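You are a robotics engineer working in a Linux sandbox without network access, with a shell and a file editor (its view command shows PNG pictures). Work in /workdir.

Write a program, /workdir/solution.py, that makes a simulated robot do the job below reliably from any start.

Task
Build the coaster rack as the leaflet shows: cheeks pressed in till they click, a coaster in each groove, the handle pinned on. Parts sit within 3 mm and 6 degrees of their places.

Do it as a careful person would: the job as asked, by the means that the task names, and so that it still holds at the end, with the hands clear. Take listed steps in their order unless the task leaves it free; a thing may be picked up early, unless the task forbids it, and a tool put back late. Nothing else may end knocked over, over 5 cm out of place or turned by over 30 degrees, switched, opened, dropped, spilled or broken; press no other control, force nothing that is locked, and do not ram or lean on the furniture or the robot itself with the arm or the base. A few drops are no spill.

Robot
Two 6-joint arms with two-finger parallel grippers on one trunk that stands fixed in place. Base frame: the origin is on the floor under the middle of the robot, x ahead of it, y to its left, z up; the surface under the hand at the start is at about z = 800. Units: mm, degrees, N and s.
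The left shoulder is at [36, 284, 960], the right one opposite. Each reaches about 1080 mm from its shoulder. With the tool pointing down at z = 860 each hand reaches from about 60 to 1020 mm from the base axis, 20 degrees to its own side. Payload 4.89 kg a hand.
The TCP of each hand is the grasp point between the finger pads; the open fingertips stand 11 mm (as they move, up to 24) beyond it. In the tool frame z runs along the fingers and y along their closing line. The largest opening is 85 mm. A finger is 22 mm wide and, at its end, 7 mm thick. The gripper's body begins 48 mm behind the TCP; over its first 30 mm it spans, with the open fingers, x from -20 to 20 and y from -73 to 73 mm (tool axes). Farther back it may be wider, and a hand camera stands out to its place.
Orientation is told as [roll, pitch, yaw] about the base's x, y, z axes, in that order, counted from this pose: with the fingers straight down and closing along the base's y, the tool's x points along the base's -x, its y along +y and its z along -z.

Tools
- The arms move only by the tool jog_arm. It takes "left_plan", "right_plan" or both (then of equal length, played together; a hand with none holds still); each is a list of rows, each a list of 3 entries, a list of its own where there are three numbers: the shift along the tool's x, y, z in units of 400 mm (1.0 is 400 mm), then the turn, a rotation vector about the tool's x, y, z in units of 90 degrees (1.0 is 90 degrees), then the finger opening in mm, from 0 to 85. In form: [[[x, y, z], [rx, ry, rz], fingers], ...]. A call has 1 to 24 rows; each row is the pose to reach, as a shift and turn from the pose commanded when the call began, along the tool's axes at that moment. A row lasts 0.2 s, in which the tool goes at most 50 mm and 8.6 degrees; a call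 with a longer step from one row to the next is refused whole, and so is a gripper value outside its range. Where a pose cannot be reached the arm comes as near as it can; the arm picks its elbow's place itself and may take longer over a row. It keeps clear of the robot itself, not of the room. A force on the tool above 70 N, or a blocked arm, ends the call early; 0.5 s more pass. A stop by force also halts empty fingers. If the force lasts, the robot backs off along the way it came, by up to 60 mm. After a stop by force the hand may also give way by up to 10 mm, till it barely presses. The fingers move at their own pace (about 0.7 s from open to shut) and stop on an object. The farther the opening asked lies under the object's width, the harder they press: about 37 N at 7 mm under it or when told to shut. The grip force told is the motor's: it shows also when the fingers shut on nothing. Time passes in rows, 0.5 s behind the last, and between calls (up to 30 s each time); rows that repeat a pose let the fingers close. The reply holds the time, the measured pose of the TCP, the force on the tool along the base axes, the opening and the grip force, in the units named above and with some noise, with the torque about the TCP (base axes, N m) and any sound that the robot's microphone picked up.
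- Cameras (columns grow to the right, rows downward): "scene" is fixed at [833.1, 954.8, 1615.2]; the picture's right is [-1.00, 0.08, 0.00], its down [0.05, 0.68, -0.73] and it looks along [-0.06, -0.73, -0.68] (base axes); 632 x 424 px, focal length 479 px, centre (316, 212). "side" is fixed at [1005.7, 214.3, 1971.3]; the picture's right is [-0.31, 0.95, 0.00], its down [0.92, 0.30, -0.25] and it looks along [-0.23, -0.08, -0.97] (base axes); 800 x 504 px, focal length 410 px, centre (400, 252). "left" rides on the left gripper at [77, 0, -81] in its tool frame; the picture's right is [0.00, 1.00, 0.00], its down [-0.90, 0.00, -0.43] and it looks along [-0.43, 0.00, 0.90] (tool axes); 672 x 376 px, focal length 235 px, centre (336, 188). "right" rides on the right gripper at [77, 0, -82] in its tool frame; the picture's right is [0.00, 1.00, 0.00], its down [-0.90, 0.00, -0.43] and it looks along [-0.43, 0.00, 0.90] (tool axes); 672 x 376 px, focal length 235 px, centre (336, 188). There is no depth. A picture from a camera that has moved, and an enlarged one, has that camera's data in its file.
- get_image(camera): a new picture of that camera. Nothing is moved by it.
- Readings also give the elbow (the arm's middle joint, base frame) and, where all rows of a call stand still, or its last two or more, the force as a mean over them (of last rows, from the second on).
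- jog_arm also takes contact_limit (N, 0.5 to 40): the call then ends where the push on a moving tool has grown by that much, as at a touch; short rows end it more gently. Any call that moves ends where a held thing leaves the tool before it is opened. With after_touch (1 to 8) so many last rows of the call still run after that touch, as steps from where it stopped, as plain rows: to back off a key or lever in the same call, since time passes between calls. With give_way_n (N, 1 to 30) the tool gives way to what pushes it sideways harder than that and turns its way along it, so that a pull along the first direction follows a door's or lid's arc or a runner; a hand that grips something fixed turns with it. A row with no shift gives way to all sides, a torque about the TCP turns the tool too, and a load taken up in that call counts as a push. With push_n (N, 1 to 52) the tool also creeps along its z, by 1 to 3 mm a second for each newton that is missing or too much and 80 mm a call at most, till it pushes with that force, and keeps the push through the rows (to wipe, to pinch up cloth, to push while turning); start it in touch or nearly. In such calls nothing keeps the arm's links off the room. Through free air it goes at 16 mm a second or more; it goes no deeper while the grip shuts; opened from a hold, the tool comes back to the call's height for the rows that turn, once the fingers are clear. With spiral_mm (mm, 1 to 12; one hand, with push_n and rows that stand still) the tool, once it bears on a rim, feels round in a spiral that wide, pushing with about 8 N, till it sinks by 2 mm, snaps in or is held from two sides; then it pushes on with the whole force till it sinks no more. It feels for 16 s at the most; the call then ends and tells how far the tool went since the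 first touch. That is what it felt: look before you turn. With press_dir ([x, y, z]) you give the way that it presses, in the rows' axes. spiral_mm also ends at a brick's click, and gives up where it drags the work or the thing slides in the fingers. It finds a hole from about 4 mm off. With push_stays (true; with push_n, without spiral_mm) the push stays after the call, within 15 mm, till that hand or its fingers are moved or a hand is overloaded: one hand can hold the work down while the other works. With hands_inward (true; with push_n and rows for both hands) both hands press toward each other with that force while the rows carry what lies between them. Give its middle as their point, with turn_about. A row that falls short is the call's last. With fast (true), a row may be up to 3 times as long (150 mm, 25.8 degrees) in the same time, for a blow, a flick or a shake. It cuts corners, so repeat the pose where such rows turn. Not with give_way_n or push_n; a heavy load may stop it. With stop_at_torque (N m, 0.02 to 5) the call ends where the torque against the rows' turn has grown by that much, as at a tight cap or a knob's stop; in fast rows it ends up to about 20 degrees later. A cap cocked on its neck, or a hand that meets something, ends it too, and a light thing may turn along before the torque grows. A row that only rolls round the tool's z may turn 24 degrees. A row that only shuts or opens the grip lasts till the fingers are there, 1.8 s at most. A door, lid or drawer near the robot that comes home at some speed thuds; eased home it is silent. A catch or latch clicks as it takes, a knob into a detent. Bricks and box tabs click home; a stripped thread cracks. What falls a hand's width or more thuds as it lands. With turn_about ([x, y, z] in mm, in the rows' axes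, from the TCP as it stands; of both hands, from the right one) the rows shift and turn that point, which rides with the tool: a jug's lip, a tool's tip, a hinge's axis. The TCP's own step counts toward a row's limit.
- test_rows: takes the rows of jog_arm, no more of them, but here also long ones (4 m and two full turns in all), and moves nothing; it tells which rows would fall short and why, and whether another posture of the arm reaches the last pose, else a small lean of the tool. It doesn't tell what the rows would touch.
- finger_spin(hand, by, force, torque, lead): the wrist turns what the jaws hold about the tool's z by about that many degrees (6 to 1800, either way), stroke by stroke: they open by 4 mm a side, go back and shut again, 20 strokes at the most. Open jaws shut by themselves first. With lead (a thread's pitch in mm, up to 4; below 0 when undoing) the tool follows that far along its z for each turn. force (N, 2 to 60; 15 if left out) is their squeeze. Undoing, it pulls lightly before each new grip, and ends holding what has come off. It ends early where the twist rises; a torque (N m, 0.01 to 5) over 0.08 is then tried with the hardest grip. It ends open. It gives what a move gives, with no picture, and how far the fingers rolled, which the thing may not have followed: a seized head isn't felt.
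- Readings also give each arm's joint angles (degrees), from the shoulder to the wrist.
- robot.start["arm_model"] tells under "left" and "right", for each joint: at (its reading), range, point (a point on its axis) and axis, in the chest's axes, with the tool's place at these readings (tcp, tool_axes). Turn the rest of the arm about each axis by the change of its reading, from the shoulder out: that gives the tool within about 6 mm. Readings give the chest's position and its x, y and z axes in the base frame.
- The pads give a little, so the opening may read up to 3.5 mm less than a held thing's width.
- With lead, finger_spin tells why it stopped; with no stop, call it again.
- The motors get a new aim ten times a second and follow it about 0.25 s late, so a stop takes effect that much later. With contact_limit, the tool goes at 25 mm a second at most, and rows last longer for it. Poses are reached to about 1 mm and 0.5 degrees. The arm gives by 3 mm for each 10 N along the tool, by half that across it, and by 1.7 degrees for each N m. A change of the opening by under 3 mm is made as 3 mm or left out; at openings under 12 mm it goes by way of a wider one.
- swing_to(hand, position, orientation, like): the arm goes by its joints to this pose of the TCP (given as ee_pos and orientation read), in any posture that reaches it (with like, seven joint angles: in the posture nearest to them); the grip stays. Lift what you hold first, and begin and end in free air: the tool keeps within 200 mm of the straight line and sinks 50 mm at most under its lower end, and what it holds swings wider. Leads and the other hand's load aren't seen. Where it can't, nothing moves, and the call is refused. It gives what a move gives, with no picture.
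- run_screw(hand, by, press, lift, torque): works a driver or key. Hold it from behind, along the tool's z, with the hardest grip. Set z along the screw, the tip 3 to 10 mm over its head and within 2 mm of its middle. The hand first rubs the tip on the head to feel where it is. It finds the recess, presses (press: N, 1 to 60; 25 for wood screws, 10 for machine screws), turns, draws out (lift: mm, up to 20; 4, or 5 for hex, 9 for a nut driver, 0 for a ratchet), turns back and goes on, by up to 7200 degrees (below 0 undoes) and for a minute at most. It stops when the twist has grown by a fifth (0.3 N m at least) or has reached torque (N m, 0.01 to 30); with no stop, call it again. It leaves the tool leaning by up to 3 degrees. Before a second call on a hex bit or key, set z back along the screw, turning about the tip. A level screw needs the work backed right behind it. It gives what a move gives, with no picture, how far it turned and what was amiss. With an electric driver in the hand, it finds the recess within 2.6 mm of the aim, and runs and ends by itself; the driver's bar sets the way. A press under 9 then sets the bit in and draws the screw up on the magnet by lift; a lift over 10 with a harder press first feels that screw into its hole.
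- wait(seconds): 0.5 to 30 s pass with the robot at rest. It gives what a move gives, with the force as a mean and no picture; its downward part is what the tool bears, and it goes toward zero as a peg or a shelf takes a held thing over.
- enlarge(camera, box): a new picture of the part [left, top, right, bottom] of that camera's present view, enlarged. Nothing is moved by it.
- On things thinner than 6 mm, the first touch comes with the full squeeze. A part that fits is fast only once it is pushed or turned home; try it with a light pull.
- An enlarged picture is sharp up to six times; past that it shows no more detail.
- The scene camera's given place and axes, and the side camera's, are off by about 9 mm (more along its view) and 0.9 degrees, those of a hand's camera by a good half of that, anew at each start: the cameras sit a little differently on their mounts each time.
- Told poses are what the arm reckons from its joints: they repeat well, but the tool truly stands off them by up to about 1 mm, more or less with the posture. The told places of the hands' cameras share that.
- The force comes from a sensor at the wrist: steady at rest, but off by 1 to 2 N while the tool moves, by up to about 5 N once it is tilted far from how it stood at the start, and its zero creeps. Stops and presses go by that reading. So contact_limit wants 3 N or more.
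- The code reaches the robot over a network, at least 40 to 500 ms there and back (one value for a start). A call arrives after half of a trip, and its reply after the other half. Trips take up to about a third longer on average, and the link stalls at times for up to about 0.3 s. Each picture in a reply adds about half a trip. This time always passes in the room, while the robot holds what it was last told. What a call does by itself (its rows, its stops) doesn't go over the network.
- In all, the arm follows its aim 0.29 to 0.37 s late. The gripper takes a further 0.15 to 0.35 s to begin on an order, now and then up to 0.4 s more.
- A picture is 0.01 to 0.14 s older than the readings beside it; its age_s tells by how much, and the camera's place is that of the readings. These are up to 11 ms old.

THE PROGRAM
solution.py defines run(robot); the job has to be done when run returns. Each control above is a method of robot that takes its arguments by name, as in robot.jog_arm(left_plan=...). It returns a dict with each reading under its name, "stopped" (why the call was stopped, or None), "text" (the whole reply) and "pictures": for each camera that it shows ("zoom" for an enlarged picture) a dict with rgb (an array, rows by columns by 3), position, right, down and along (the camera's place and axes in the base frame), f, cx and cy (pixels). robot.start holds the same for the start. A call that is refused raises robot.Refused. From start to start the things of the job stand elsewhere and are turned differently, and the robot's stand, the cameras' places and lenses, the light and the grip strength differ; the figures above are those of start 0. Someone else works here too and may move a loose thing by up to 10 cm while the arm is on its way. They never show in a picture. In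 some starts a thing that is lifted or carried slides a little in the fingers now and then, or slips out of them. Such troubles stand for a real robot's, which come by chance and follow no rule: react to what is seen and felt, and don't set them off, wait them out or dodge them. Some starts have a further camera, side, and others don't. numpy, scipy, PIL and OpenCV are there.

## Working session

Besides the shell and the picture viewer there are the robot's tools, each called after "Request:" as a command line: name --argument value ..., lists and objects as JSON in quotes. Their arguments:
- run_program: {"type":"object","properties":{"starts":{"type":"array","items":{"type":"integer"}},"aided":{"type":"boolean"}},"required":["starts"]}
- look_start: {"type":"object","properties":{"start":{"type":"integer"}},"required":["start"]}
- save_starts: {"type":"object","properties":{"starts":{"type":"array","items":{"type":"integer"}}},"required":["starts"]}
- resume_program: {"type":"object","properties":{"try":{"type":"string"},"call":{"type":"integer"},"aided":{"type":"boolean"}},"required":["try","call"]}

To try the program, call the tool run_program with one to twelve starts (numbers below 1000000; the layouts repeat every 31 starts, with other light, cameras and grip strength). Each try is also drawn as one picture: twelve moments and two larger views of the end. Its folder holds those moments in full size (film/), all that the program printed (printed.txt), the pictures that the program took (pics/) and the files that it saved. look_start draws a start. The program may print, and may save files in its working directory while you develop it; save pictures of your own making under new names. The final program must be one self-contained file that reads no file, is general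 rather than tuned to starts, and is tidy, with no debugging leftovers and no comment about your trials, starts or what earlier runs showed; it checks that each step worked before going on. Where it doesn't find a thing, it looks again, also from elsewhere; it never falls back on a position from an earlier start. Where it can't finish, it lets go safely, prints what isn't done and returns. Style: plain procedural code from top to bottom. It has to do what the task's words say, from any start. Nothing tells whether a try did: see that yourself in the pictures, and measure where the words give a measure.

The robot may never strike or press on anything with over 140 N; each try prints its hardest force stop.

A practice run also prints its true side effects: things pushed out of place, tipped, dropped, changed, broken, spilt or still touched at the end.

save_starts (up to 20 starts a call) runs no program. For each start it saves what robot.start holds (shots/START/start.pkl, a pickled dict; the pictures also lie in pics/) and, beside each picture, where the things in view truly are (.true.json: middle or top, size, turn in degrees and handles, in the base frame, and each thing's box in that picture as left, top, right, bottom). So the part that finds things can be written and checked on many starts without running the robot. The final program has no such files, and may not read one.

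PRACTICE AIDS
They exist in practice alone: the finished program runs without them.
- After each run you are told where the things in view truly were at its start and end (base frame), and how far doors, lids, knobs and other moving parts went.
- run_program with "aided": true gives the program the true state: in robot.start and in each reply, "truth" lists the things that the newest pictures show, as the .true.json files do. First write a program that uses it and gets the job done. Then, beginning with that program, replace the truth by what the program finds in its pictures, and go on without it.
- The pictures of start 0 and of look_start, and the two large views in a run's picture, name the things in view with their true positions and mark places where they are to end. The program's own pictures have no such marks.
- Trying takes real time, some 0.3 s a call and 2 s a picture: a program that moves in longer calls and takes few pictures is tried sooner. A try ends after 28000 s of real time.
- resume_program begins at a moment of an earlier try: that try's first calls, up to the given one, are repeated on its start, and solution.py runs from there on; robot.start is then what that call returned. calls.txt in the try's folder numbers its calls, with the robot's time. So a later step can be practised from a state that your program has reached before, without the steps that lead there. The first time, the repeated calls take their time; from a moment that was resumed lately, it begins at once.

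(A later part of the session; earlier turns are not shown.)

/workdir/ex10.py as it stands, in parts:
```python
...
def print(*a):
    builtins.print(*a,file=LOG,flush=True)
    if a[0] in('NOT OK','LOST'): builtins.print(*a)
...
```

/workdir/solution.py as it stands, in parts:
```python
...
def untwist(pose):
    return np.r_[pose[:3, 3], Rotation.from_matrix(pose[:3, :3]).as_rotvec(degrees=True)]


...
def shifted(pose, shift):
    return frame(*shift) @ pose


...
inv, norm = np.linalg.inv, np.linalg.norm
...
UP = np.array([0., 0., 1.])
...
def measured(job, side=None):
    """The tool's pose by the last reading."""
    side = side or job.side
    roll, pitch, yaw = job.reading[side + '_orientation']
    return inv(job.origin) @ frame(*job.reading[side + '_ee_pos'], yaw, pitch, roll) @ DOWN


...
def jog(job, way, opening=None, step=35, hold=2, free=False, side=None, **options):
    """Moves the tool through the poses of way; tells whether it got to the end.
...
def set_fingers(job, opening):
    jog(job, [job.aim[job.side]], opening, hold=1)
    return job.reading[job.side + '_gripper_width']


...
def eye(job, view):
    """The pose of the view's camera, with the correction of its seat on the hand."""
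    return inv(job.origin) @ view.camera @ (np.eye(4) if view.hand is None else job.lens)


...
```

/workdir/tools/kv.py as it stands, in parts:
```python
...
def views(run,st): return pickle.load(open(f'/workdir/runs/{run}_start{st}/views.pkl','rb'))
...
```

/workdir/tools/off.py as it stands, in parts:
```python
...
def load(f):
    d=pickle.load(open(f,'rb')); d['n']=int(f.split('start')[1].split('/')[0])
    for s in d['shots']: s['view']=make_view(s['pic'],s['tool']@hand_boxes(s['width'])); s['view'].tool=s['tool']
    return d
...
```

Request:
run_program --starts '[200,201,202,203,204,205,206,207,208,209,210,211]' --aided true

```text
start 200: the program ran to its end; ended at 759 s after 366 calls; force stops 0; side effects: none; picture: runs/029_start200/film.png
truly, at the start (base frame, mm): oiled coaster middle [947.0, 176.0, 859.0], turned -135.0 degrees; oiled coaster middle [921.0, 151.0, 859.0], turned -135.0 degrees; oiled coaster middle [896.0, 125.0, 859.0], turned -135.0 degrees; oiled coaster middle [870.0, 100.0, 859.0], turned -135.0 degrees; tusk pin middle [573.0, -40.0, 811.0], turned -66.0 degrees; tusk pin middle [622.0, -280.0, 815.0], turned -157.0 degrees; rack handle middle [802.0, -59.0, 822.0], turned -135.0 degrees; rack cheek middle [646.0, -124.0, 884.0], turned -135.0 degrees; rack cheek middle [612.0, -158.0, 884.0], turned -135.0 degrees; clamp pad middle [702.0, -326.0, 830.0], slid to -0.0 (shut 0.0, open 30.0); press platen middle [854.0, -349.0, 946.0], slid to -0.0 (shut 0.0, open 70.0); black suction head middle [677.0, -529.0, 885.0], turned -135.0 degrees; cork scrap middle [580.0, -562.0, 879.0], turned -135.0 degrees; rack foot middle [737.0, 6.0, 819.0], turned -135.0 degrees; short grey plastic strip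 middle [496.0, -522.0, 808.0], turned -135.0 degrees; grooved pine coaster middle [781.0, -448.0, 864.0], turned -135.0 degrees
truly, at the end (base frame, mm): oiled coaster middle [748.0, 15.0, 864.0], turned -135.0 degrees; oiled coaster middle [726.0, -5.0, 864.0], turned -135.0 degrees; oiled coaster middle [769.0, 36.0, 864.0], turned -135.0 degrees; oiled coaster middle [705.0, -27.0, 864.0], turned -135.0 degrees; tusk pin middle [796.0, 64.0, 945.0], turned 45.0 degrees; tusk pin middle [677.0, -56.0, 945.0], turned -135.0 degrees; rack handle middle [736.0, 4.0, 935.0], turned -135.0 degrees; rack cheek middle [793.0, 61.0, 890.0], turned -135.0 degrees; rack cheek middle [681.0, -51.0, 890.0], turned -135.0 degrees; rack foot middle [737.0, 5.0, 819.0], turned -135.0 degrees; rack kit board middle [757.0, -14.0, 811.0], turned -135.0 degrees; pine blank middle [1004.0, -88.0, 834.0], turned -133.0 degrees; pine blank middle [1003.0, -88.0, 822.0], turned -133.0 degrees; pine blank middle [1003.0, -88.0, 810.0], turned -135.0 degrees; press platen middle [854.0, -349.0, 946.0], slid to -0.0 (shut 0.0, open 70.0); blue parts box middle [1043.0, -46.0, 822.0], turned -135.0 degrees
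truly, parts that move: clamp pad slides from 0 (shut) to 30 (open) mm: -0 at the start, -0 to -0 on the way, -0 at the end; press platen slides from 0 (shut) to 70 (open) mm: -0 at the start, -0 to -0 on the way, -0 at the end; fittings drawer slides from 0 (shut) to 340 (open) mm: 0 at the start, 0 to 0 on the way, 0 at the end; transfer pusher slides from 0 (shut) to 122 (open) mm: -0 at the start, -0 to -0 on the way, -0 at the end; packing drawer slides from 0 (shut) to 340 (open) mm: 0 at the start, 0 to 0 on the way, 0 at the end

start 201: the program ran to its end; ended at 651 s after 359 calls; force stops 0; side effects: none; picture: runs/029_start201/film.png
truly, at the start (base frame, mm): oiled coaster middle [876.0, 176.0, 859.0], turned -135.0 degrees; oiled coaster middle [851.0, 151.0, 859.0], turned -135.0 degrees; oiled coaster middle [825.0, 125.0, 859.0], turned -135.0 degrees; oiled coaster middle [800.0, 100.0, 859.0], turned -135.0 degrees; tusk pin middle [422.0, -135.0, 811.0], turned -164.0 degrees; tusk pin middle [573.0, -326.0, 807.0], turned 120.0 degrees; rack handle middle [723.0, -119.0, 816.0], turned -135.0 degrees; rack cheek middle [576.0, -124.0, 884.0], turned -135.0 degrees; rack cheek middle [542.0, -158.0, 884.0], turned -135.0 degrees; clamp pad middle [631.0, -326.0, 830.0], slid to -0.0 (shut 0.0, open 30.0); press platen middle [784.0, -349.0, 946.0], slid to -0.0 (shut 0.0, open 70.0); rack foot middle [666.0, 6.0, 819.0], turned -135.0 degrees; black suction head middle [607.0, -529.0, 885.0], turned -135.0 degrees; cork scrap middle [509.0, -562.0, 879.0], turned -135.0 degrees
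truly, at the end (base frame, mm): oiled coaster middle [676.0, 16.0, 864.0], turned -135.0 degrees; oiled coaster middle [655.0, -5.0, 864.0], turned -135.0 degrees; oiled coaster middle [697.0, 37.0, 864.0], turned -135.0 degrees; oiled coaster middle [634.0, -26.0, 864.0], turned -135.0 degrees; tusk pin middle [605.0, -55.0, 945.0], turned -135.0 degrees; tusk pin middle [725.0, 65.0, 945.0], turned 45.0 degrees; rack handle middle [665.0, 5.0, 935.0], turned -135.0 degrees; rack cheek middle [721.0, 62.0, 890.0], turned -135.0 degrees; rack cheek middle [609.0, -50.0, 890.0], turned -135.0 degrees; rack foot middle [665.0, 6.0, 819.0], turned -135.0 degrees; rack kit board middle [686.0, -14.0, 811.0], turned -135.0 degrees; pine blank middle [933.0, -88.0, 834.0], turned -133.0 degrees; pine blank middle [932.0, -87.0, 822.0], turned -133.0 degrees; press platen middle [784.0, -349.0, 946.0], slid to -0.0 (shut 0.0, open 70.0); blue parts box middle [972.0, -46.0, 822.0], turned -135.0 degrees; clamp pad middle [631.0, -326.0, 830.0], slid to -0.0 (shut 0.0, open 30.0)
truly, parts that move: clamp pad slides from 0 (shut) to 30 (open) mm: -0 at the start, -0 to -0 on the way, -0 at the end; press platen slides from 0 (shut) to 70 (open) mm: -0 at the start, -0 to -0 on the way, -0 at the end; fittings drawer slides from 0 (shut) to 340 (open) mm: 0 at the start, 0 to 0 on the way, 0 at the end; transfer pusher slides from 0 (shut) to 122 (open) mm: -0 at the start, -0 to -0 on the way, -0 at the end; packing drawer slides from 0 (shut) to 340 (open) mm: 0 at the start, 0 to 0 on the way, 0 at the end

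start 202: the program ran to its end; ended at 663 s after 369 calls; force stops 0; side effects: none; picture: runs/029_start202/film.png
truly, at the start (base frame, mm): oiled coaster middle [911.0, 141.0, 859.0], turned -135.0 degrees; oiled coaster middle [886.0, 115.0, 859.0], turned -135.0 degrees; oiled coaster middle [861.0, 90.0, 859.0], turned -135.0 degrees; oiled coaster middle [835.0, 65.0, 859.0], turned -135.0 degrees; tusk pin middle [481.0, -190.0, 816.0], turned -131.0 degrees; tusk pin middle [480.0, -316.0, 807.0], turned -84.0 degrees; rack handle middle [867.0, -50.0, 817.0], turned 38.0 degrees; rack cheek middle [611.0, -160.0, 884.0], turned -135.0 degrees; rack cheek middle [577.0, -194.0, 884.0], turned -135.0 degrees; clamp pad middle [667.0, -361.0, 830.0], slid to -0.0 (shut 0.0, open 30.0); clear acrylic offcut middle [417.0, -493.0, 755.0], turned -153.0 degrees; rack foot middle [701.0, -30.0, 819.0], turned -135.0 degrees; short grey plastic strip middle [461.0, -557.0, 808.0], turned -135.0 degrees; rack kit board middle [721.0, -49.0, 811.0], turned -135.0 degrees; cork scrap middle [545.0, -597.0, 879.0], turned -135.0 degrees; black suction head middle [642.0, -564.0, 885.0], turned -135.0 degrees
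truly, at the end (base frame, mm): oiled coaster middle [711.0, -19.0, 864.0], turned -135.0 degrees; oiled coaster middle [690.0, -40.0, 864.0], turned -135.0 degrees; oiled coaster middle [733.0, 2.0, 864.0], turned -135.0 degrees; oiled coaster middle [669.0, -62.0, 864.0], turned -135.0 degrees; tusk pin middle [761.0, 29.0, 945.0], turned 44.0 degrees; tusk pin middle [640.0, -90.0, 945.0], turned -135.0 degrees; rack handle middle [700.0, -30.0, 935.0], turned 45.0 degrees; rack cheek middle [757.0, 26.0, 890.0], turned -135.0 degrees; rack cheek middle [645.0, -86.0, 890.0], turned -135.0 degrees; rack foot middle [701.0, -30.0, 819.0], turned -135.0 degrees; rack kit board middle [721.0, -49.0, 811.0], turned -135.0 degrees; pine blank middle [968.0, -123.0, 834.0], turned -133.0 degrees; pine blank middle [968.0, -123.0, 822.0], turned -133.0 degrees; press platen middle [819.0, -385.0, 946.0], slid to -0.0 (shut 0.0, open 70.0); pine blank middle [968.0, -123.0, 810.0], turned -135.0 degrees; blue parts box middle [1008.0, -81.0, 822.0], turned -135.0 degrees
truly, parts that move: clamp pad slides from 0 (shut) to 30 (open) mm: -0 at the start, -0 to -0 on the way, -0 at the end; press platen slides from 0 (shut) to 70 (open) mm: -0 at the start, -0 to -0 on the way, -0 at the end; fittings drawer slides from 0 (shut) to 340 (open) mm: 0 at the start, 0 to 0 on the way, 0 at the end; packing drawer slides from 0 (shut) to 340 (open) mm: 0 at the start, 0 to 0 on the way, 0 at the end

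start 203: the program ran to its end; ended at 698 s after 413 calls; force stops 0; side effects: none; picture: runs/029_start203/film.png
truly, at the start (base frame, mm): oiled coaster middle [947.0, 176.0, 859.0], turned -135.0 degrees; oiled coaster middle [921.0, 151.0, 859.0], turned -135.0 degrees; oiled coaster middle [896.0, 125.0, 859.0], turned -135.0 degrees; oiled coaster middle [870.0, 100.0, 859.0], turned -135.0 degrees; tusk pin middle [546.0, -119.0, 816.0], turned 121.0 degrees; tusk pin middle [554.0, -211.0, 816.0], turned -83.0 degrees; rack handle middle [774.0, -58.0, 822.0], turned -136.0 degrees; rack cheek middle [646.0, -124.0, 884.0], turned -135.0 degrees; rack cheek middle [612.0, -158.0, 884.0], turned -135.0 degrees; clamp pad middle [702.0, -326.0, 830.0], slid to -0.0 (shut 0.0, open 30.0); press platen middle [854.0, -349.0, 946.0], slid to -0.0 (shut 0.0, open 70.0); rack foot middle [737.0, 6.0, 819.0], turned -135.0 degrees; black suction head middle [677.0, -529.0, 885.0], turned -135.0 degrees; rack kit board middle [757.0, -14.0, 811.0], turned -135.0 degrees
truly, at the end (base frame, mm): oiled coaster middle [747.0, 16.0, 864.0], turned -135.0 degrees; oiled coaster middle [726.0, -5.0, 864.0], turned -135.0 degrees; oiled coaster middle [769.0, 37.0, 864.0], turned -135.0 degrees; oiled coaster middle [705.0, -26.0, 864.0], turned -135.0 degrees; tusk pin middle [796.0, 65.0, 945.0], turned 45.0 degrees; tusk pin middle [676.0, -55.0, 945.0], turned -135.0 degrees; rack handle middle [736.0, 5.0, 935.0], turned -135.0 degrees; rack cheek middle [792.0, 61.0, 890.0], turned -135.0 degrees; rack cheek middle [680.0, -51.0, 890.0], turned -135.0 degrees; rack foot middle [736.0, 5.0, 819.0], turned -135.0 degrees; rack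 kit board middle [757.0, -14.0, 811.0], turned -135.0 degrees; pine blank middle [1004.0, -88.0, 834.0], turned -133.0 degrees; pine blank middle [1003.0, -88.0, 822.0], turned -133.0 degrees; pine blank middle [1003.0, -88.0, 810.0], turned -135.0 degrees; press platen middle [854.0, -349.0, 946.0], slid to -0.0 (shut 0.0, open 70.0); blue parts box middle [1043.0, -46.0, 822.0], turned -135.0 degrees
truly, parts that move: clamp pad slides from 0 (shut) to 30 (open) mm: -0 at the start, -0 to -0 on the way, -0 at the end; press platen slides from 0 (shut) to 70 (open) mm: -0 at the start, -0 to -0 on the way, -0 at the end; fittings drawer slides from 0 (shut) to 340 (open) mm: 0 at the start, 0 to 0 on the way, 0 at the end; transfer pusher slides from 0 (shut) to 122 (open) mm: -0 at the start, -0 to -0 on the way, -0 at the end; packing drawer slides from 0 (shut) to 340 (open) mm: 0 at the start, 0 to 0 on the way, 0 at the end

start 204: the program ran to its end; ended at 671 s after 386 calls; force stops 0; side effects: none; picture: runs/029_start204/film.png
truly, at the start (base frame, mm): oiled coaster middle [395.0, 744.0, 859.0], turned -90.0 degrees; oiled coaster middle [395.0, 708.0, 859.0], turned -90.0 degrees; oiled coaster middle [395.0, 672.0, 859.0], turned -90.0 degrees; oiled coaster middle [395.0, 636.0, 859.0], turned -90.0 degrees; tusk pin middle [465.0, 261.0, 816.0], turned 37.0 degrees; tusk pin middle [489.0, 170.0, 809.0], turned 41.0 degrees; rack handle middle [459.0, 475.0, 822.0], turned -90.0 degrees; rack cheek middle [395.0, 319.0, 884.0], turned -90.0 degrees; rack cheek middle [395.0, 271.0, 884.0], turned -90.0 degrees; rack foot middle [367.0, 475.0, 819.0], turned -90.0 degrees; rack kit board middle [395.0, 475.0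, 811.0], turned -90.0 degrees; pine blank middle [622.0, 597.0, 834.0], turned -88.0 degrees; pine blank middle [621.0, 597.0, 822.0], turned -88.0 degrees; press platen middle [701.0, 307.0, 946.0], slid to -0.0 (shut 0.0, open 70.0); pine blank middle [622.0, 597.0, 810.0], turned -90.0 degrees; blue parts box middle [620.0, 655.0, 822.0], turned -90.0 degrees
truly, at the end (base frame, mm): oiled coaster middle [367.0, 490.0, 864.0], turned -90.0 degrees; oiled coaster middle [366.0, 461.0, 864.0], turned -90.0 degrees; oiled coaster middle [367.0, 520.0, 864.0], turned -90.0 degrees; oiled coaster middle [366.0, 431.0, 864.0], turned -90.0 degrees; tusk pin middle [366.0, 391.0, 945.0], turned -90.0 degrees; tusk pin middle [367.0, 561.0, 945.0], turned 90.0 degrees; rack handle middle [367.0, 476.0, 935.0], turned -90.0 degrees; rack cheek middle [367.0, 555.0, 890.0], turned -90.0 degrees; rack cheek middle [367.0, 397.0, 890.0], turned -90.0 degrees; rack foot middle [367.0, 476.0, 819.0], turned -90.0 degrees; rack kit board middle [395.0, 475.0, 811.0], turned -90.0 degrees; pine blank middle [622.0, 597.0, 834.0], turned -88.0 degrees; pine blank middle [621.0, 597.0, 822.0], turned -88.0 degrees; press platen middle [701.0, 307.0, 946.0], slid to -0.0 (shut 0.0, open 70.0); pine blank middle [622.0, 597.0, 810.0], turned -90.0 degrees; blue parts box middle [620.0, 655.0, 822.0], turned -90.0 degrees
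truly, parts that move: press platen slides from 0 (shut) to 70 (open) mm: -0 at the start, -0 to -0 on the way, -0 at the end; clamp pad slides from 0 (shut) to 30 (open) mm: -0 at the start, -0 to -0 on the way, -0 at the end; fittings drawer slides from 0 (shut) to 340 (open) mm: 0 at the start, 0 to 0 on the way, 0 at the end; transfer pusher slides from 0 (shut) to 122 (open) mm: -0 at the start, -0 to -0 on the way, -0 at the end; packing drawer slides from 0 (shut) to 340 (open) mm: 0 at the start, 0 to 0 on the way, 0 at the end

start 205: the program ran to its end; ended at 626 s after 375 calls; force stops 0; side effects: none; picture: runs/029_start205/film.png
truly, at the start (base frame, mm): oiled coaster middle [876.0, 176.0, 859.0], turned -135.0 degrees; oiled coaster middle [851.0, 151.0, 859.0], turned -135.0 degrees; oiled coaster middle [825.0, 125.0, 859.0], turned -135.0 degrees; oiled coaster middle [800.0, 100.0, 859.0], turned -135.0 degrees; tusk pin middle [465.0, -118.0, 816.0], turned 90.0 degrees; tusk pin middle [492.0, -315.0, 807.0], turned 84.0 degrees; rack handle middle [765.0, -49.0, 822.0], turned 39.0 degrees; rack cheek middle [576.0, -124.0, 884.0], turned -135.0 degrees; rack cheek middle [542.0, -158.0, 884.0], turned -135.0 degrees; clamp pad middle [631.0, -326.0, 830.0], slid to -0.0 (shut 0.0, open 30.0); rack foot middle [666.0, 6.0, 819.0], turned -135.0 degrees; rack kit board middle [686.0, -14.0, 811.0], turned -135.0 degrees; press platen middle [784.0, -349.0, 946.0], slid to -0.0 (shut 0.0, open 70.0); black suction head middle [607.0, -529.0, 885.0], turned -135.0 degrees; cork scrap middle [509.0, -562.0, 879.0], turned -135.0 degrees; short grey plastic strip middle [426.0, -522.0, 808.0], turned -135.0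 degrees
truly, at the end (base frame, mm): oiled coaster middle [678.0, 17.0, 864.0], turned -135.0 degrees; oiled coaster middle [657.0, -5.0, 864.0], turned -135.0 degrees; oiled coaster middle [699.0, 38.0, 864.0], turned -135.0 degrees; oiled coaster middle [634.0, -25.0, 864.0], turned -135.0 degrees; tusk pin middle [727.0, 66.0, 945.0], turned 45.0 degrees; tusk pin middle [607.0, -53.0, 945.0], turned -135.0 degrees; rack handle middle [667.0, 6.0, 935.0], turned 45.0 degrees; rack cheek middle [723.0, 62.0, 890.0], turned -135.0 degrees; rack cheek middle [611.0, -50.0, 890.0], turned -136.0 degrees; rack foot middle [667.0, 6.0, 819.0], turned -135.0 degrees; rack kit board middle [686.0, -14.0, 811.0], turned -135.0 degrees; pine blank middle [933.0, -88.0, 834.0], turned -133.0 degrees; pine blank middle [932.0, -87.0, 822.0], turned -133.0 degrees; press platen middle [784.0, -349.0, 946.0], slid to -0.0 (shut 0.0, open 70.0); pine blank middle [932.0, -88.0, 810.0], turned -135.0 degrees; blue parts box middle [972.0, -46.0, 822.0], turned -135.0 degrees
truly, parts that move: clamp pad slides from 0 (shut) to 30 (open) mm: -0 at the start, -0 to -0 on the way, -0 at the end; press platen slides from 0 (shut) to 70 (open) mm: -0 at the start, -0 to -0 on the way, -0 at the end; fittings drawer slides from 0 (shut) to 340 (open) mm: 0 at the start, 0 to 0 on the way, 0 at the end; transfer pusher slides from 0 (shut) to 122 (open) mm: -0 at the start, -0 to -0 on the way, -0 at the end; packing drawer slides from 0 (shut) to 340 (open) mm: 0 at the start, 0 to 0 on the way, 0 at the end

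start 206: the program ran to its end; ended at 727 s after 361 calls; force stops 0; side effects: none; picture: runs/029_start206/film.png
truly, at the start (base frame, mm): oiled coaster middle [445.0, 744.0, 859.0], turned -90.0 degrees; oiled coaster middle [445.0, 708.0, 859.0], turned -90.0 degrees; oiled coaster middle [445.0, 672.0, 859.0], turned -90.0 degrees; oiled coaster middle [445.0, 636.0, 859.0], turned -90.0 degrees; tusk pin middle [335.0, 277.0, 807.0], turned -89.0 degrees; tusk pin middle [482.0, 120.0, 807.0], turned -32.0 degrees; rack handle middle [544.0, 390.0, 817.0], turned -111.0 degrees; rack cheek middle [445.0, 319.0, 884.0], turned -90.0 degrees; rack cheek middle [445.0, 271.0, 884.0], turned -90.0 degrees; rack foot middle [417.0, 475.0, 819.0], turned -90.0 degrees; rack kit board middle [445.0, 475.0, 811.0], turned -90.0 degrees; pine blank middle [672.0, 597.0, 834.0], turned -88.0 degrees; pine blank middle [671.0, 597.0, 822.0], turned -88.0 degrees; pine blank middle [672.0, 597.0, 810.0], turned -90.0 degrees; clamp pad middle [627.0, 216.0, 830.0], slid to -0.0 (shut 0.0, open 30.0); blue parts box middle [670.0, 655.0, 822.0], turned -90.0 degrees
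truly, at the end (base frame, mm): oiled coaster middle [416.0, 489.0, 864.0], turned -90.0 degrees; oiled coaster middle [417.0, 459.0, 864.0], turned -90.0 degrees; oiled coaster middle [417.0, 519.0, 864.0], turned -91.0 degrees; oiled coaster middle [416.0, 429.0, 864.0], turned -90.0 degrees; tusk pin middle [417.0, 389.0, 945.0], turned -90.0 degrees; tusk pin middle [418.0, 558.0, 945.0], turned 90.0 degrees; rack handle middle [418.0, 474.0, 935.0], turned -90.0 degrees; rack cheek middle [417.0, 553.0, 890.0], turned -90.0 degrees; rack cheek middle [417.0, 395.0, 890.0], turned -90.0 degrees; rack foot middle [417.0, 474.0, 819.0], turned -90.0 degrees; rack kit board middle [445.0, 475.0, 811.0], turned -90.0 degrees; pine blank middle [672.0, 597.0, 834.0], turned -88.0 degrees; pine blank middle [671.0, 597.0, 822.0], turned -88.0 degrees; press platen middle [751.0, 307.0, 946.0], slid to -0.0 (shut 0.0, open 70.0); pine blank middle [672.0, 597.0, 810.0], turned -90.0 degrees; blue parts box middle [670.0, 655.0, 822.0], turned -90.0 degrees
truly, parts that move: clamp pad slides from 0 (shut) to 30 (open) mm: -0 at the start, -0 to -0 on the way, -0 at the end; press platen slides from 0 (shut) to 70 (open) mm: -0 at the start, -0 to -0 on the way, -0 at the end; fittings drawer slides from 0 (shut) to 340 (open) mm: 0 at the start, 0 to 0 on the way, 0 at the end; transfer pusher slides from 0 (shut) to 122 (open) mm: -0 at the start, -0 to -0 on the way, -0 at the end; packing drawer slides from 0 (shut) to 340 (open) mm: 0 at the start, 0 to 0 on the way, 0 at the end

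start 207: the program ran to its end; ended at 731 s after 393 calls; force stops 0; side effects: none; picture: runs/029_start207/film.png
truly, at the start (base frame, mm): oiled coaster middle [445.0, 794.0, 859.0], turned -90.0 degrees; oiled coaster middle [445.0, 758.0, 859.0], turned -90.0 degrees; oiled coaster middle [445.0, 722.0, 859.0], turned -90.0 degrees; oiled coaster middle [445.0, 686.0, 859.0], turned -90.0 degrees; tusk pin middle [334.0, 378.0, 811.0], turned 39.0 degrees; tusk pin middle [455.0, 174.0, 807.0], turned -27.0 degrees; rack handle middle [510.0, 322.0, 817.0], turned -89.0 degrees; rack cheek middle [445.0, 369.0, 884.0], turned -90.0 degrees; rack cheek middle [445.0, 321.0, 884.0], turned -90.0 degrees; rack foot middle [417.0, 525.0, 819.0], turned -90.0 degrees; rack kit board middle [445.0, 525.0, 811.0], turned -90.0 degrees; cork scrap middle [707.0, 13.0, 879.0], turned -90.0 degrees; cork scrap middle [727.0, 11.0, 879.0], turned -90.0 degrees; short grey plastic strip middle [620.0, -18.0, 808.0], turned -90.0 degrees; black suction head middle [753.0, 105.0, 885.0], turned -90.0 degrees; grey plastic plate middle [656.0, -19.0, 807.0], turned -90.0 degrees
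truly, at the end (base frame, mm): oiled coaster middle [416.0, 540.0, 864.0], turned -90.0 degrees; oiled coaster middle [417.0, 509.0, 864.0], turned -90.0 degrees; oiled coaster middle [417.0, 569.0, 864.0], turned -90.0 degrees; oiled coaster middle [416.0, 480.0, 864.0], turned -90.0 degrees; tusk pin middle [417.0, 440.0, 946.0], turned -90.0 degrees; tusk pin middle [417.0, 609.0, 945.0], turned 90.0 degrees; rack handle middle [417.0, 524.0, 936.0], turned -90.0 degrees; rack cheek middle [417.0, 603.0, 890.0], turned -90.0 degrees; rack cheek middle [417.0, 445.0, 891.0], turned -90.0 degrees; rack foot middle [417.0, 524.0, 819.0], turned -90.0 degrees; rack kit board middle [445.0, 525.0, 811.0], turned -90.0 degrees; pine blank middle [672.0, 647.0, 834.0], turned -88.0 degrees; pine blank middle [671.0, 647.0, 822.0], turned -88.0 degrees; press platen middle [751.0, 357.0, 946.0], slid to -0.0 (shut 0.0, open 70.0); pine blank middle [672.0, 647.0, 810.0], turned -90.0 degrees; blue parts box middle [670.0, 705.0, 822.0], turned -90.0 degrees
truly, parts that move: fittings drawer slides from 0 (shut) to 340 (open) mm: 0 at the start, 0 to 0 on the way, 0 at the end; press platen slides from 0 (shut) to 70 (open) mm: -0 at the start, -0 to -0 on the way, -0 at the end; clamp pad slides from 0 (shut) to 30 (open) mm: -0 at the start, -0 to -0 on the way, -0 at the end; transfer pusher slides from 0 (shut) to 122 (open) mm: -0 at the start, -0 to -0 on the way, -0 at the end; packing drawer slides from 0 (shut) to 340 (open) mm: 0 at the start, 0 to 0 on the way, 0 at the end

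start 208: the program ran to its end; ended at 741 s after 418 calls; force stops 0; side effects: none; picture: runs/029_start208/film.png
truly, at the start (base frame, mm): oiled coaster middle [911.0, 141.0, 859.0], turned -135.0 degrees; oiled coaster middle [886.0, 115.0, 859.0], turned -135.0 degrees; oiled coaster middle [861.0, 90.0, 859.0], turned -135.0 degrees; oiled coaster middle [835.0, 64.0, 859.0], turned -135.0 degrees; tusk pin middle [659.0, 28.0, 812.0], turned 126.0 degrees; tusk pin middle [513.0, -235.0, 816.0], turned 27.0 degrees; rack handle middle [794.0, -87.0, 822.0], turned 69.0 degrees; rack cheek middle [611.0, -160.0, 884.0], turned -135.0 degrees; rack cheek middle [577.0, -194.0, 884.0], turned -135.0 degrees; clamp pad middle [667.0, -361.0, 830.0], slid to -0.0 (shut 0.0, open 30.0); rack foot middle [701.0, -30.0, 819.0], turned -135.0 degrees; rack kit board middle [721.0, -49.0, 811.0], turned -135.0 degrees; press platen middle [819.0, -385.0, 946.0], slid to -0.0 (shut 0.0, open 70.0); grooved pine coaster middle [746.0, -484.0, 864.0], turned -135.0 degrees; fittings drawer middle [671.0, -116.0, 675.0], slid to 0.0 (shut 0.0, open 340.0); black suction head middle [642.0, -564.0, 885.0], turned -135.0 degrees
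truly, at the end (base frame, mm): oiled coaster middle [712.0, -18.0, 864.0], turned -135.0 degrees; oiled coaster middle [692.0, -40.0, 864.0], turned -135.0 degrees; oiled coaster middle [734.0, 2.0, 864.0], turned -135.0 degrees; oiled coaster middle [670.0, -61.0, 864.0], turned -135.0 degrees; tusk pin middle [762.0, 31.0, 945.0], turned 45.0 degrees; tusk pin middle [643.0, -89.0, 945.0], turned -135.0 degrees; rack handle middle [702.0, -29.0, 935.0], turned 45.0 degrees; rack cheek middle [758.0, 26.0, 890.0], turned -135.0 degrees; rack cheek middle [646.0, -85.0, 890.0], turned -135.0 degrees; rack foot middle [702.0, -29.0, 819.0], turned -135.0 degrees; rack kit board middle [721.0, -50.0, 811.0], turned -135.0 degrees; pine blank middle [968.0, -123.0, 834.0], turned -133.0 degrees; pine blank middle [968.0, -123.0, 822.0], turned -133.0 degrees; press platen middle [819.0, -385.0, 946.0], slid to -0.0 (shut 0.0, open 70.0); pine blank middle [968.0, -124.0, 810.0], turned -135.0 degrees; blue parts box middle [1008.0, -81.0, 822.0], turned -135.0 degrees
truly, parts that move: clamp pad slides from 0 (shut) to 30 (open) mm: -0 at the start, -0 to -0 on the way, -0 at the end; press platen slides from 0 (shut) to 70 (open) mm: -0 at the start, -0 to -0 on the way, -0 at the end; fittings drawer slides from 0 (shut) to 340 (open) mm: 0 at the start, 0 to 0 on the way, 0 at the end; transfer pusher slides from 0 (shut) to 122 (open) mm: -0 at the start, -0 to -0 on the way, -0 at the end; packing drawer slides from 0 (shut) to 340 (open) mm: 0 at the start, 0 to 0 on the way, 0 at the end

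start 209: the program ran to its end; ended at 616 s after 357 calls; force stops 0; side effects: none; picture: runs/029_start209/film.png
truly, at the start (base frame, mm): oiled coaster middle [947.0, 247.0, 859.0], turned -135.0 degrees; oiled coaster middle [921.0, 222.0, 859.0], turned -135.0 degrees; oiled coaster middle [896.0, 196.0, 859.0], turned -135.0 degrees; oiled coaster middle [870.0, 171.0, 859.0], turned -135.0 degrees; tusk pin middle [685.0, -154.0, 812.0], turned -35.0 degrees; tusk pin middle [507.0, -207.0, 807.0], turned 136.0 degrees; rack handle middle [831.0, 14.0, 822.0], turned 37.0 degrees; rack cheek middle [646.0, -54.0, 884.0], turned -135.0 degrees; rack cheek middle [612.0, -88.0, 884.0], turned -135.0 degrees; rack foot middle [737.0, 77.0, 819.0], turned -135.0 degrees; rack kit board middle [757.0, 57.0, 811.0], turned -135.0 degrees; clamp pad middle [702.0, -255.0, 830.0], slid to -0.0 (shut 0.0, open 30.0)
truly, at the end (base frame, mm): oiled coaster middle [747.0, 86.0, 864.0], turned -135.0 degrees; oiled coaster middle [726.0, 66.0, 864.0], turned -135.0 degrees; oiled coaster middle [768.0, 108.0, 864.0], turned -135.0 degrees; oiled coaster middle [705.0, 43.0, 864.0], turned -135.0 degrees; tusk pin middle [676.0, 16.0, 945.0], turned -135.0 degrees; tusk pin middle [796.0, 135.0, 945.0], turned 44.0 degrees; rack handle middle [736.0, 76.0, 935.0], turned 45.0 degrees; rack cheek middle [792.0, 132.0, 890.0], turned -135.0 degrees; rack cheek middle [681.0, 20.0, 890.0], turned -135.0 degrees; rack foot middle [736.0, 76.0, 819.0], turned -135.0 degrees; rack kit board middle [757.0, 57.0, 811.0], turned -135.0 degrees; pine blank middle [1004.0, -17.0, 834.0], turned -133.0 degrees; pine blank middle [1003.0, -17.0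, 822.0], turned -133.0 degrees; press platen middle [854.0, -278.0, 946.0], slid to -0.0 (shut 0.0, open 70.0); pine blank middle [1003.0, -17.0, 810.0], turned -135.0 degrees; blue parts box middle [1043.0, 25.0, 822.0], turned -135.0 degrees
truly, parts that move: clamp pad slides from 0 (shut) to 30 (open) mm: -0 at the start, -0 to -0 on the way, -0 at the end; press platen slides from 0 (shut) to 70 (open) mm: -0 at the start, -0 to -0 on the way, -0 at the end; fittings drawer slides from 0 (shut) to 340 (open) mm: 0 at the start, 0 to 0 on the way, 0 at the end; transfer pusher slides from 0 (shut) to 122 (open) mm: -0 at the start, -0 to -0 on the way, -0 at the end

start 210: the program ran to its end; ended at 779 s after 416 calls; force stops 0; side effects: none; picture: runs/029_start210/film.png
truly, at the start (base frame, mm): oiled coaster middle [445.0, 794.0, 859.0], turned -90.0 degrees; oiled coaster middle [445.0, 758.0, 859.0], turned -90.0 degrees; oiled coaster middle [445.0, 722.0, 859.0], turned -90.0 degrees; oiled coaster middle [445.0, 686.0, 859.0], turned -90.0 degrees; tusk pin middle [329.0, 432.0, 807.0], turned 91.0 degrees; tusk pin middle [561.0, 237.0, 807.0], turned -123.0 degrees; rack handle middle [557.0, 387.0, 812.0], turned -97.0 degrees; rack cheek middle [445.0, 369.0, 884.0], turned -90.0 degrees; rack cheek middle [445.0, 321.0, 884.0], turned -90.0 degrees; cork scrap middle [707.0, 13.0, 879.0], turned -90.0 degrees; short grey plastic strip middle [620.0, -18.0, 808.0], turned -90.0 degrees; clear acrylic offcut middle [544.0, -4.0, 755.0], turned -108.0 degrees; cork scrap middle [727.0, 11.0, 879.0], turned -90.0 degrees; grey plastic plate middle [656.0, -19.0, 807.0], turned -90.0 degrees; long grey plastic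 bar middle [620.0, -81.0, 809.0], turned -90.0 degrees; black suction head middle [753.0, 105.0, 885.0], turned -90.0 degrees
truly, at the end (base frame, mm): oiled coaster middle [417.0, 540.0, 864.0], turned -90.0 degrees; oiled coaster middle [417.0, 511.0, 864.0], turned -90.0 degrees; oiled coaster middle [417.0, 571.0, 864.0], turned -90.0 degrees; oiled coaster middle [417.0, 481.0, 864.0], turned -90.0 degrees; tusk pin middle [417.0, 611.0, 945.0], turned 90.0 degrees; tusk pin middle [418.0, 441.0, 945.0], turned -91.0 degrees; rack handle middle [418.0, 526.0, 935.0], turned -90.0 degrees; rack cheek middle [417.0, 605.0, 890.0], turned -90.0 degrees; rack cheek middle [417.0, 447.0, 890.0], turned -90.0 degrees; rack foot middle [417.0, 526.0, 819.0], turned -90.0 degrees; rack kit board middle [445.0, 525.0, 811.0], turned -90.0 degrees; pine blank middle [672.0, 647.0, 834.0], turned -88.0 degrees; pine blank middle [671.0, 647.0, 822.0], turned -88.0 degrees; press platen middle [751.0, 357.0, 946.0], slid to -0.0 (shut 0.0, open 70.0); pine blank middle [672.0, 647.0, 810.0], turned -90.0 degrees; blue parts box middle [670.0, 705.0, 822.0], turned -90.0 degrees
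truly, parts that move: press platen slides from 0 (shut) to 70 (open) mm: -0 at the start, -0 to -0 on the way, -0 at the end; clamp pad slides from 0 (shut) to 30 (open) mm: -0 at the start, -0 to -0 on the way, -0 at the end; fittings drawer slides from 0 (shut) to 340 (open) mm: 0 at the start, 0 to 0 on the way, 0 at the end; transfer pusher slides from 0 (shut) to 122 (open) mm: -0 at the start, -0 to -0 on the way, -0 at the end; packing drawer slides from 0 (shut) to 340 (open) mm: 0 at the start, 0 to 0 on the way, 0 at the end

start 211: the program ran to its end; ended at 584 s after 354 calls; force stops 0; side effects: none; picture: runs/029_start211/film.png
truly, at the start (base frame, mm): oiled coaster middle [876.0, 176.0, 859.0], turned -135.0 degrees; oiled coaster middle [851.0, 151.0, 859.0], turned -135.0 degrees; oiled coaster middle [825.0, 125.0, 859.0], turned -135.0 degrees; oiled coaster middle [800.0, 100.0, 859.0], turned -135.0 degrees; tusk pin middle [541.0, -8.0, 807.0], turned -131.0 degrees; tusk pin middle [458.0, -281.0, 807.0], turned 136.0 degrees; rack handle middle [788.0, -34.0, 822.0], turned 43.0 degrees; rack cheek middle [576.0, -124.0, 884.0], turned -135.0 degrees; rack cheek middle [542.0, -158.0, 884.0], turned -135.0 degrees; clamp pad middle [631.0, -326.0, 830.0], slid to -0.0 (shut 0.0, open 30.0); press platen middle [783.0, -349.0, 946.0], slid to -0.0 (shut 0.0, open 70.0); rack foot middle [666.0, 6.0, 819.0], turned -135.0 degrees; rack kit board middle [686.0, -14.0, 811.0], turned -135.0 degrees; grooved pine coaster middle [711.0, -448.0, 864.0], turned -135.0 degrees; black suction head middle [607.0, -529.0, 885.0], turned -135.0 degrees
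truly, at the end (base frame, mm): oiled coaster middle [676.0, 15.0, 864.0], turned -135.0 degrees; oiled coaster middle [655.0, -5.0, 864.0], turned -135.0 degrees; oiled coaster middle [698.0, 37.0, 864.0], turned -135.0 degrees; oiled coaster middle [634.0, -28.0, 864.0], turned -135.0 degrees; tusk pin middle [606.0, -55.0, 945.0], turned -135.0 degrees; tusk pin middle [726.0, 64.0, 945.0], turned 45.0 degrees; rack handle middle [666.0, 4.0, 935.0], turned 45.0 degrees; rack cheek middle [722.0, 61.0, 890.0], turned -135.0 degrees; rack cheek middle [610.0, -51.0, 890.0], turned -135.0 degrees; rack foot middle [666.0, 5.0, 819.0], turned -135.0 degrees; rack kit board middle [686.0, -14.0, 811.0], turned -135.0 degrees; pine blank middle [933.0, -88.0, 834.0], turned -133.0 degrees; pine blank middle [932.0, -88.0, 822.0], turned -133.0 degrees; press platen middle [783.0, -349.0, 946.0], slid to -0.0 (shut 0.0, open 70.0); pine blank middle [932.0, -88.0, 810.0], turned -135.0 degrees; blue parts box middle [972.0, -46.0, 822.0], turned -135.0 degrees
truly, parts that move: clamp pad slides from 0 (shut) to 30 (open) mm: -0 at the start, -0 to -0 on the way, -0 at the end; press platen slides from 0 (shut) to 70 (open) mm: -0 at the start, -0 to -0 on the way, -0 at the end; fittings drawer slides from 0 (shut) to 340 (open) mm: 0 at the start, 0 to 0 on the way, 0 at the end; transfer pusher slides from 0 (shut) to 122 (open) mm: -0 at the start, -0 to -0 on the way, -0 at the end; packing drawer slides from 0 (shut) to 340 (open) mm: 0 at the start, 0 to 0 on the way, 0 at the end
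```

```bash
cd /workdir; grep -h VERDICT runs/029_*/log.txt; for s in $(seq 200 211); do echo "== $s: $(grep -cE 'LOST' runs/029_start$s/log.txt) lost, $(grep -c SNAG runs/029_start$s/log.txt) snag, $(grep -c 'slid?' runs/029_start$s/log.txt) slid, $(grep -c MISSED runs/029_start$s/log.txt) missed, took $(grep ' took ' runs/029_start$s/log.txt | awk '{printf "%s ", substr($3,1,2)}') fed $(grep -c ' fed ' runs/029_start$s/log.txt)"; cat runs/029_start$s/printed.txt; done; grep -hE 'pressed|fed cheek|corner' runs/029_start207/log.txt; grep -h pressed runs/029_*/log.txt | cut -c1-100
```

```text
 756.8 VERDICT ok [0.2, 0.2, 1.0, 0.9, 0.9, 0.6, 1.4, 1.1, 1.3]
 649.8 VERDICT ok [0.2, 0.2, 1.0, 0.9, 0.9, 1.0, 1.0, 0.9, 1.3]
 661.0 VERDICT ok [0.2, 0.2, 0.6, 0.9, 0.9, 0.6, 1.0, 0.9, 1.3]
 696.9 VERDICT ok [0.2, 0.2, 1.3, 0.7, 1.0, 1.3, 0.0, 0.5, 0.5]
 669.2 VERDICT ok [0.0, 0.0, 1.1, 1.1, 1.1, 1.1, 0.0, 0.6, 1.2]
 624.2 VERDICT ok [0.2, 0.2, 0.6, 0.7, 0.9, 1.5, 0.0, 0.5, 0.9]
 725.1 VERDICT ok [0.0, 0.0, 0.5, 1.1, 0.5, 1.1, 1.0, 1.2, 0.6]
 729.7 VERDICT ok [0.0, 1.0, 0.5, 1.5, 0.5, 1.5, 1.0, 0.6, 0.8]
 739.4 VERDICT ok [0.9, 0.2, 1.0, 0.9, 0.9, 0.6, 0.0, 0.5, 0.9]
 614.0 VERDICT ok [0.2, 0.9, 0.6, 0.9, 1.0, 1.5, 0.0, 0.9, 0.5]
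 776.9 VERDICT ok [0.0, 0.0, 0.5, 1.1, 0.5, 0.5, 1.0, 0.6, 1.2]
 582.0 VERDICT ok [0.2, 0.2, 0.6, 1.0, 0.9, 1.3, 1.0, 0.9, 0.5]
== 200: 1 lost, 1 snag, 0 slid, 0 missed, took ha ch ch co co co co ha ha pi pi  fed 9
== 201: 0 lost, 0 snag, 1 slid, 0 missed, took ha ch ch co co co co ha pi pi  fed 9
== 202: 0 lost, 0 snag, 0 slid, 0 missed, took ha ch ch co co co co ha pi pi  fed 9
== 203: 2 lost, 2 snag, 1 slid, 0 missed, took ha ch ch co co co co ha pi pi pi pi  fed 12
== 204: 0 lost, 0 snag, 1 slid, 0 missed, took ha pi ch ch co co co co ha pi pi  fed 9
== 205: 0 lost, 1 snag, 1 slid, 0 missed, took ch ch co co co co ha pi pi  fed 10
== 206: 0 lost, 0 snag, 0 slid, 0 missed, took ch ch co co co co ha pi pi  fed 9
== 207: 0 lost, 1 snag, 0 slid, 0 missed, took pi ch ch co co co co ha pi pi  fed 12
== 208: 0 lost, 0 snag, 2 slid, 0 missed, took pi ch ch co co co co ha ha pi pi  fed 10
== 209: 0 lost, 0 snag, 0 slid, 0 missed, took ch ch co co co co ha pi pi  fed 9
== 210: 0 lost, 0 snag, 0 slid, 0 missed, took pi ch ch co co co co ha pi pi  fed 9
== 211: 0 lost, 0 snag, 1 slid, 0 missed, took ch ch co co co co ha pi pi  fed 10
 158.2 corner -0.97 [-0.6, -0.3, 1.1]
 163.9 fed cheek (0, 0) short 1.5 [-0.1 -0.1 -1.5  0.  -0.1  0.3] [-0.5, 0.0, 1.2]
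 168.6 pressed snap [-0.4  0.8 -1.4]
 208.0 corner -1.68 [-0.4, -0.3, 0.7]
 213.8 fed cheek (0, 0) short 1.0 [ 0.6 -0.4 -1.  -0.1  0.  -0.2] [-0.4, -0.3, 1.2]
 218.7 pressed snappop [-0.2  0.3  0.2]
 179.1 pressed snap [-0.2  0.5 -1.2]
 236.4 pressed snap [-0.2  0.3 -0.9]
 173.7 pressed snap [ 0.3  0.6 -1.3]
 222.2 pressed snap [-0.1  0.3 -1.5]
 167.0 pressed snap [-0.8  0.3 -1.4]
 217.2 pressed snap [ 0.3  0.6 -1.5]
 155.1 pressed snap [-1.1 -0.1 -1. ]
 204.0 pressed snap [-0.3  0.5 -1.2]
 173.9 pressed snap [-0.4  0.1 -0.6]
 219.6 pressed snap [-0.1  0.8 -1.2]
 118.0 pressed snap [ 0.1  0.5 -1.3]
 171.6 pressed snap [ 0.6  1.1 -1.1]
 135.4 pressed snap [-0.5  0.8 -1.2]
 188.8 pressed snap [-0.4  0.9 -1.7]
 168.6 pressed snap [-0.4  0.8 -1.4]
 218.7 pressed snappop [-0.2  0.3  0.2]
 186.2 pressed snap [ 0.   0.6 -1.1]
 241.2 pressed snap [-0.   0.6 -1.1]
 124.1 pressed snap [-0.1  0.7 -1.2]
 174.9 pressed snap [-0.4  0.6 -0.5]
 184.8 pressed snap [-0.1  0.6 -1. ]
 238.8 pressed snap [-0.2  0.4 -1. ]
 117.3 pressed snap [-0.1  0.1 -1.3]
 165.6 pressed snap [ 0.2 -0.2 -1.1]
```

```bash
cd /workdir; grep -l pop runs/*/log.txt; grep -h pressed runs/0{1,2}*/log.txt | awk '{print $3}' | sort | uniq -c; awk '$1>195 && $1<232' runs/029_start207/log.txt | cut -c1-200; grep -n -iE 'pop|snap' runs/029_start207/calls.txt | cut -c1-300; ls runs/029_start207; awk 'NR>=1' runs/029_start207/calls.txt | awk '$0~/ 2(0[89]|1[0-9]|2[0-3])\.[0-9]/' | cut -c1-260
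```

```text
runs/022_start2/log.txt
runs/028_start84/log.txt
runs/028_start90/log.txt
runs/029_start207/log.txt
      1 [
      1 [-0.5
      1 [-0.7
    163 snap
      4 snappop
 203.3 grip cheek [-0.4 -0.2  0.3 -0.1 -0.4  0.1] 0.84 @[ 79.2 -27.5 111.3] y-0 t0 TRUE d[-0.8  0.1  0.6] y-0 t0
 203.3 rack [0.3 0.3 0. ] 0.86
 208.0 stop stopped in row 6 : the force on the tool changed by as much [-0.4, -0.3, 0.7]
 208.0 corner -1.68 [-0.4, -0.3, 0.7]
 213.8 stop stopped in row 5 : the force on the tool changed by as much [-0.4, -0.3, 1.2]
 213.8 fed cheek (0, 0) short 1.0 [ 0.6 -0.4 -1.  -0.1  0.  -0.2] [-0.4, -0.3, 1.2]
 218.7 pressed snappop [-0.2  0.3  0.2]
 222.2 hemmed? handle 4.4 4.9 0.27
 222.2 hemmed? pin 0.0 2.1 -0.0
 222.2 hemmed? pin 0.0 2.4 -0.69
 222.2 plan coaster (5.9, array([  -0. ,  -40.3,   43.3, -123.1,  123.1,    8.6]), 20, 45.0)
 228.0 hover coaster [-0.   0.4  0.  -0.   0.  -0. ] 0.94 @[-161.     0.4   59.5] y-0 t0 TRUE d[-0.6  0.3  0.4] y-0 t0
calls.txt
film
film.png
log.txt
pics
printed.txt
solution.py
start.pkl
views.pkl
116 208.0 s jog_arm
117 212.2 s jog_arm
118 213.8 s jog_arm
119 216.9 s jog_arm
120 218.7 s jog_arm
121 220.2 s jog_arm
122 222.2 s jog_arm
```

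```bash
cd /workdir; for r in 022_start2 028_start84 028_start90; do echo == $r; grep -B3 -A1 pop runs/$r/log.txt | cut -c1-160; python3 - <<EOF
import pickle,numpy as np
K=pickle.load(open('runs/$r/views.pkl','rb'))
for k in K[-1:]:
    for t in k['truth'] or []:
        if t['name'] in ('rack cheek','rack handle','rack foot'): print(t['name'],t['centre'],t['tilt'],{a:b for a,b in t.items() if a not in ('name','centre','tilt','box','size','yaw')})
EOF
done; grep -h pressed runs/02[5-9]*/log.txt | tr -d '[]' | awk '{print $3, $NF}' | sort -k2 -n | tail -12
```

```text
== 022_start2
 231.2 corner -1.73 [-0.1, 0.1, 0.7]
 237.3 stop stopped in row 5 : the force on the tool changed by as much [0.0, 0.4, 1.4]
 237.3 fed cheek (0, 0) short 1.2 [ 0.7 -0.5 -1.2 -0.2 -0.1  0.4] [0.0, 0.4, 1.4]
 242.1 pressed snappop [ 0.2  0.8 -1.4]
 245.8 rack [0.3 0.4 0.3] 0.83
rack handle [667.0, -64.0, 935.0] 0 {'foot_top_z': [929.0, 941.0]}
rack cheek [723.0, -9.0, 890.0] 0 {'foot_top_z': [818.0, 962.0]}
rack cheek [611.0, -121.0, 890.0] 0 {'foot_top_z': [818.0, 962.0]}
rack foot [667.0, -65.0, 819.0] 0 {'foot_top_z': [809.0, 829.0]}
== 028_start84
 237.3 corner -1.54 [0.1, -0.2, 0.8]
 243.6 stop stopped in row 5 : the force on the tool changed by as much [-0.8, -0.3, 0.9]
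 243.6 fed cheek (0, 0) short 1.2 [-0.  -0.4 -1.2 -0.1  0.1  0.2] [-0.8, -0.3, 0.9]
 248.7 pressed snappop [ 0.2  0.8 -1.6]
 252.7 hemmed? handle 1.4 6.0 0.63
rack handle [702.0, -29.0, 935.0] 0 {'foot_top_z': [929.0, 941.0]}
rack cheek [758.0, 27.0, 890.0] 0 {'foot_top_z': [818.0, 962.0]}
rack cheek [646.0, -85.0, 890.0] 0 {'foot_top_z': [818.0, 962.0]}
rack foot [702.0, -29.0, 819.0] 0 {'foot_top_z': [809.0, 829.0]}
== 028_start90
 168.8 corner -1.33 [-0.7, -0.5, -0.3]
 174.5 stop stopped in row 5 : the force on the tool changed by as much [-0.2, -0.8, 0.5]
 174.5 fed cheek (0, 0) short 1.1 [ 0.2 -1.1 -1.1  0.1 -0.  -0.2] [-0.2, -0.8, 0.5]
 179.3 pressed snappop [ 0.4  1.1 -1.4]
 182.6 hemmed? handle 1.4 4.5 -0.0
rack handle [701.0, -30.0, 935.0] 0 {'foot_top_z': [929.0, 941.0]}
rack cheek [757.0, 26.0, 890.0] 0 {'foot_top_z': [818.0, 962.0]}
rack cheek [645.0, -86.0, 890.0] 0 {'foot_top_z': [818.0, 962.0]}
rack foot [701.0, -30.0, 819.0] 0 {'foot_top_z': [809.0, 829.0]}
snap -0.9
snap -0.9
snap -0.9
snap -0.9
snap -0.8
snap -0.8
snap -0.6
snap -0.6
snap -0.5
snap -0.5
0.2 -0.
snappop 0.2
```

```bash
cd /workdir; cp solution.py sol_029.py; cat src/a_* src/b_* > solution.py; cat >> solution.py <<'EOF'
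def note(*a): pass
np.set_printoptions(suppress=True, linewidth=250, precision=2)
def run(robot):
    job = SimpleNamespace(robot=robot, reading=robot.start, side='left', origin=np.eye(4), heard='', opening={'left': 0})
    job.aim={'left':measured(job)}
    start=job.aim['left']; print(robot.start['text'])
    jog(job, [shifted(start, -UP * 9)], step=1); print(job.reading['text']); print((measured(job)-start)[:3,3], untwist(inv(start)@measured(job)))
    jog(job, [shifted(measured(job), UP * .5)], step=4); print(job.reading['text']); print((measured(job)-start)[:3,3], untwist(inv(start)@measured(job)))
    set_fingers(job,17); print(job.reading['text'])
    print([t for t in robot.get_image(camera='left')['truth'] if 'cheek' in t['name']])
EOF
```

```text
(no output)
```

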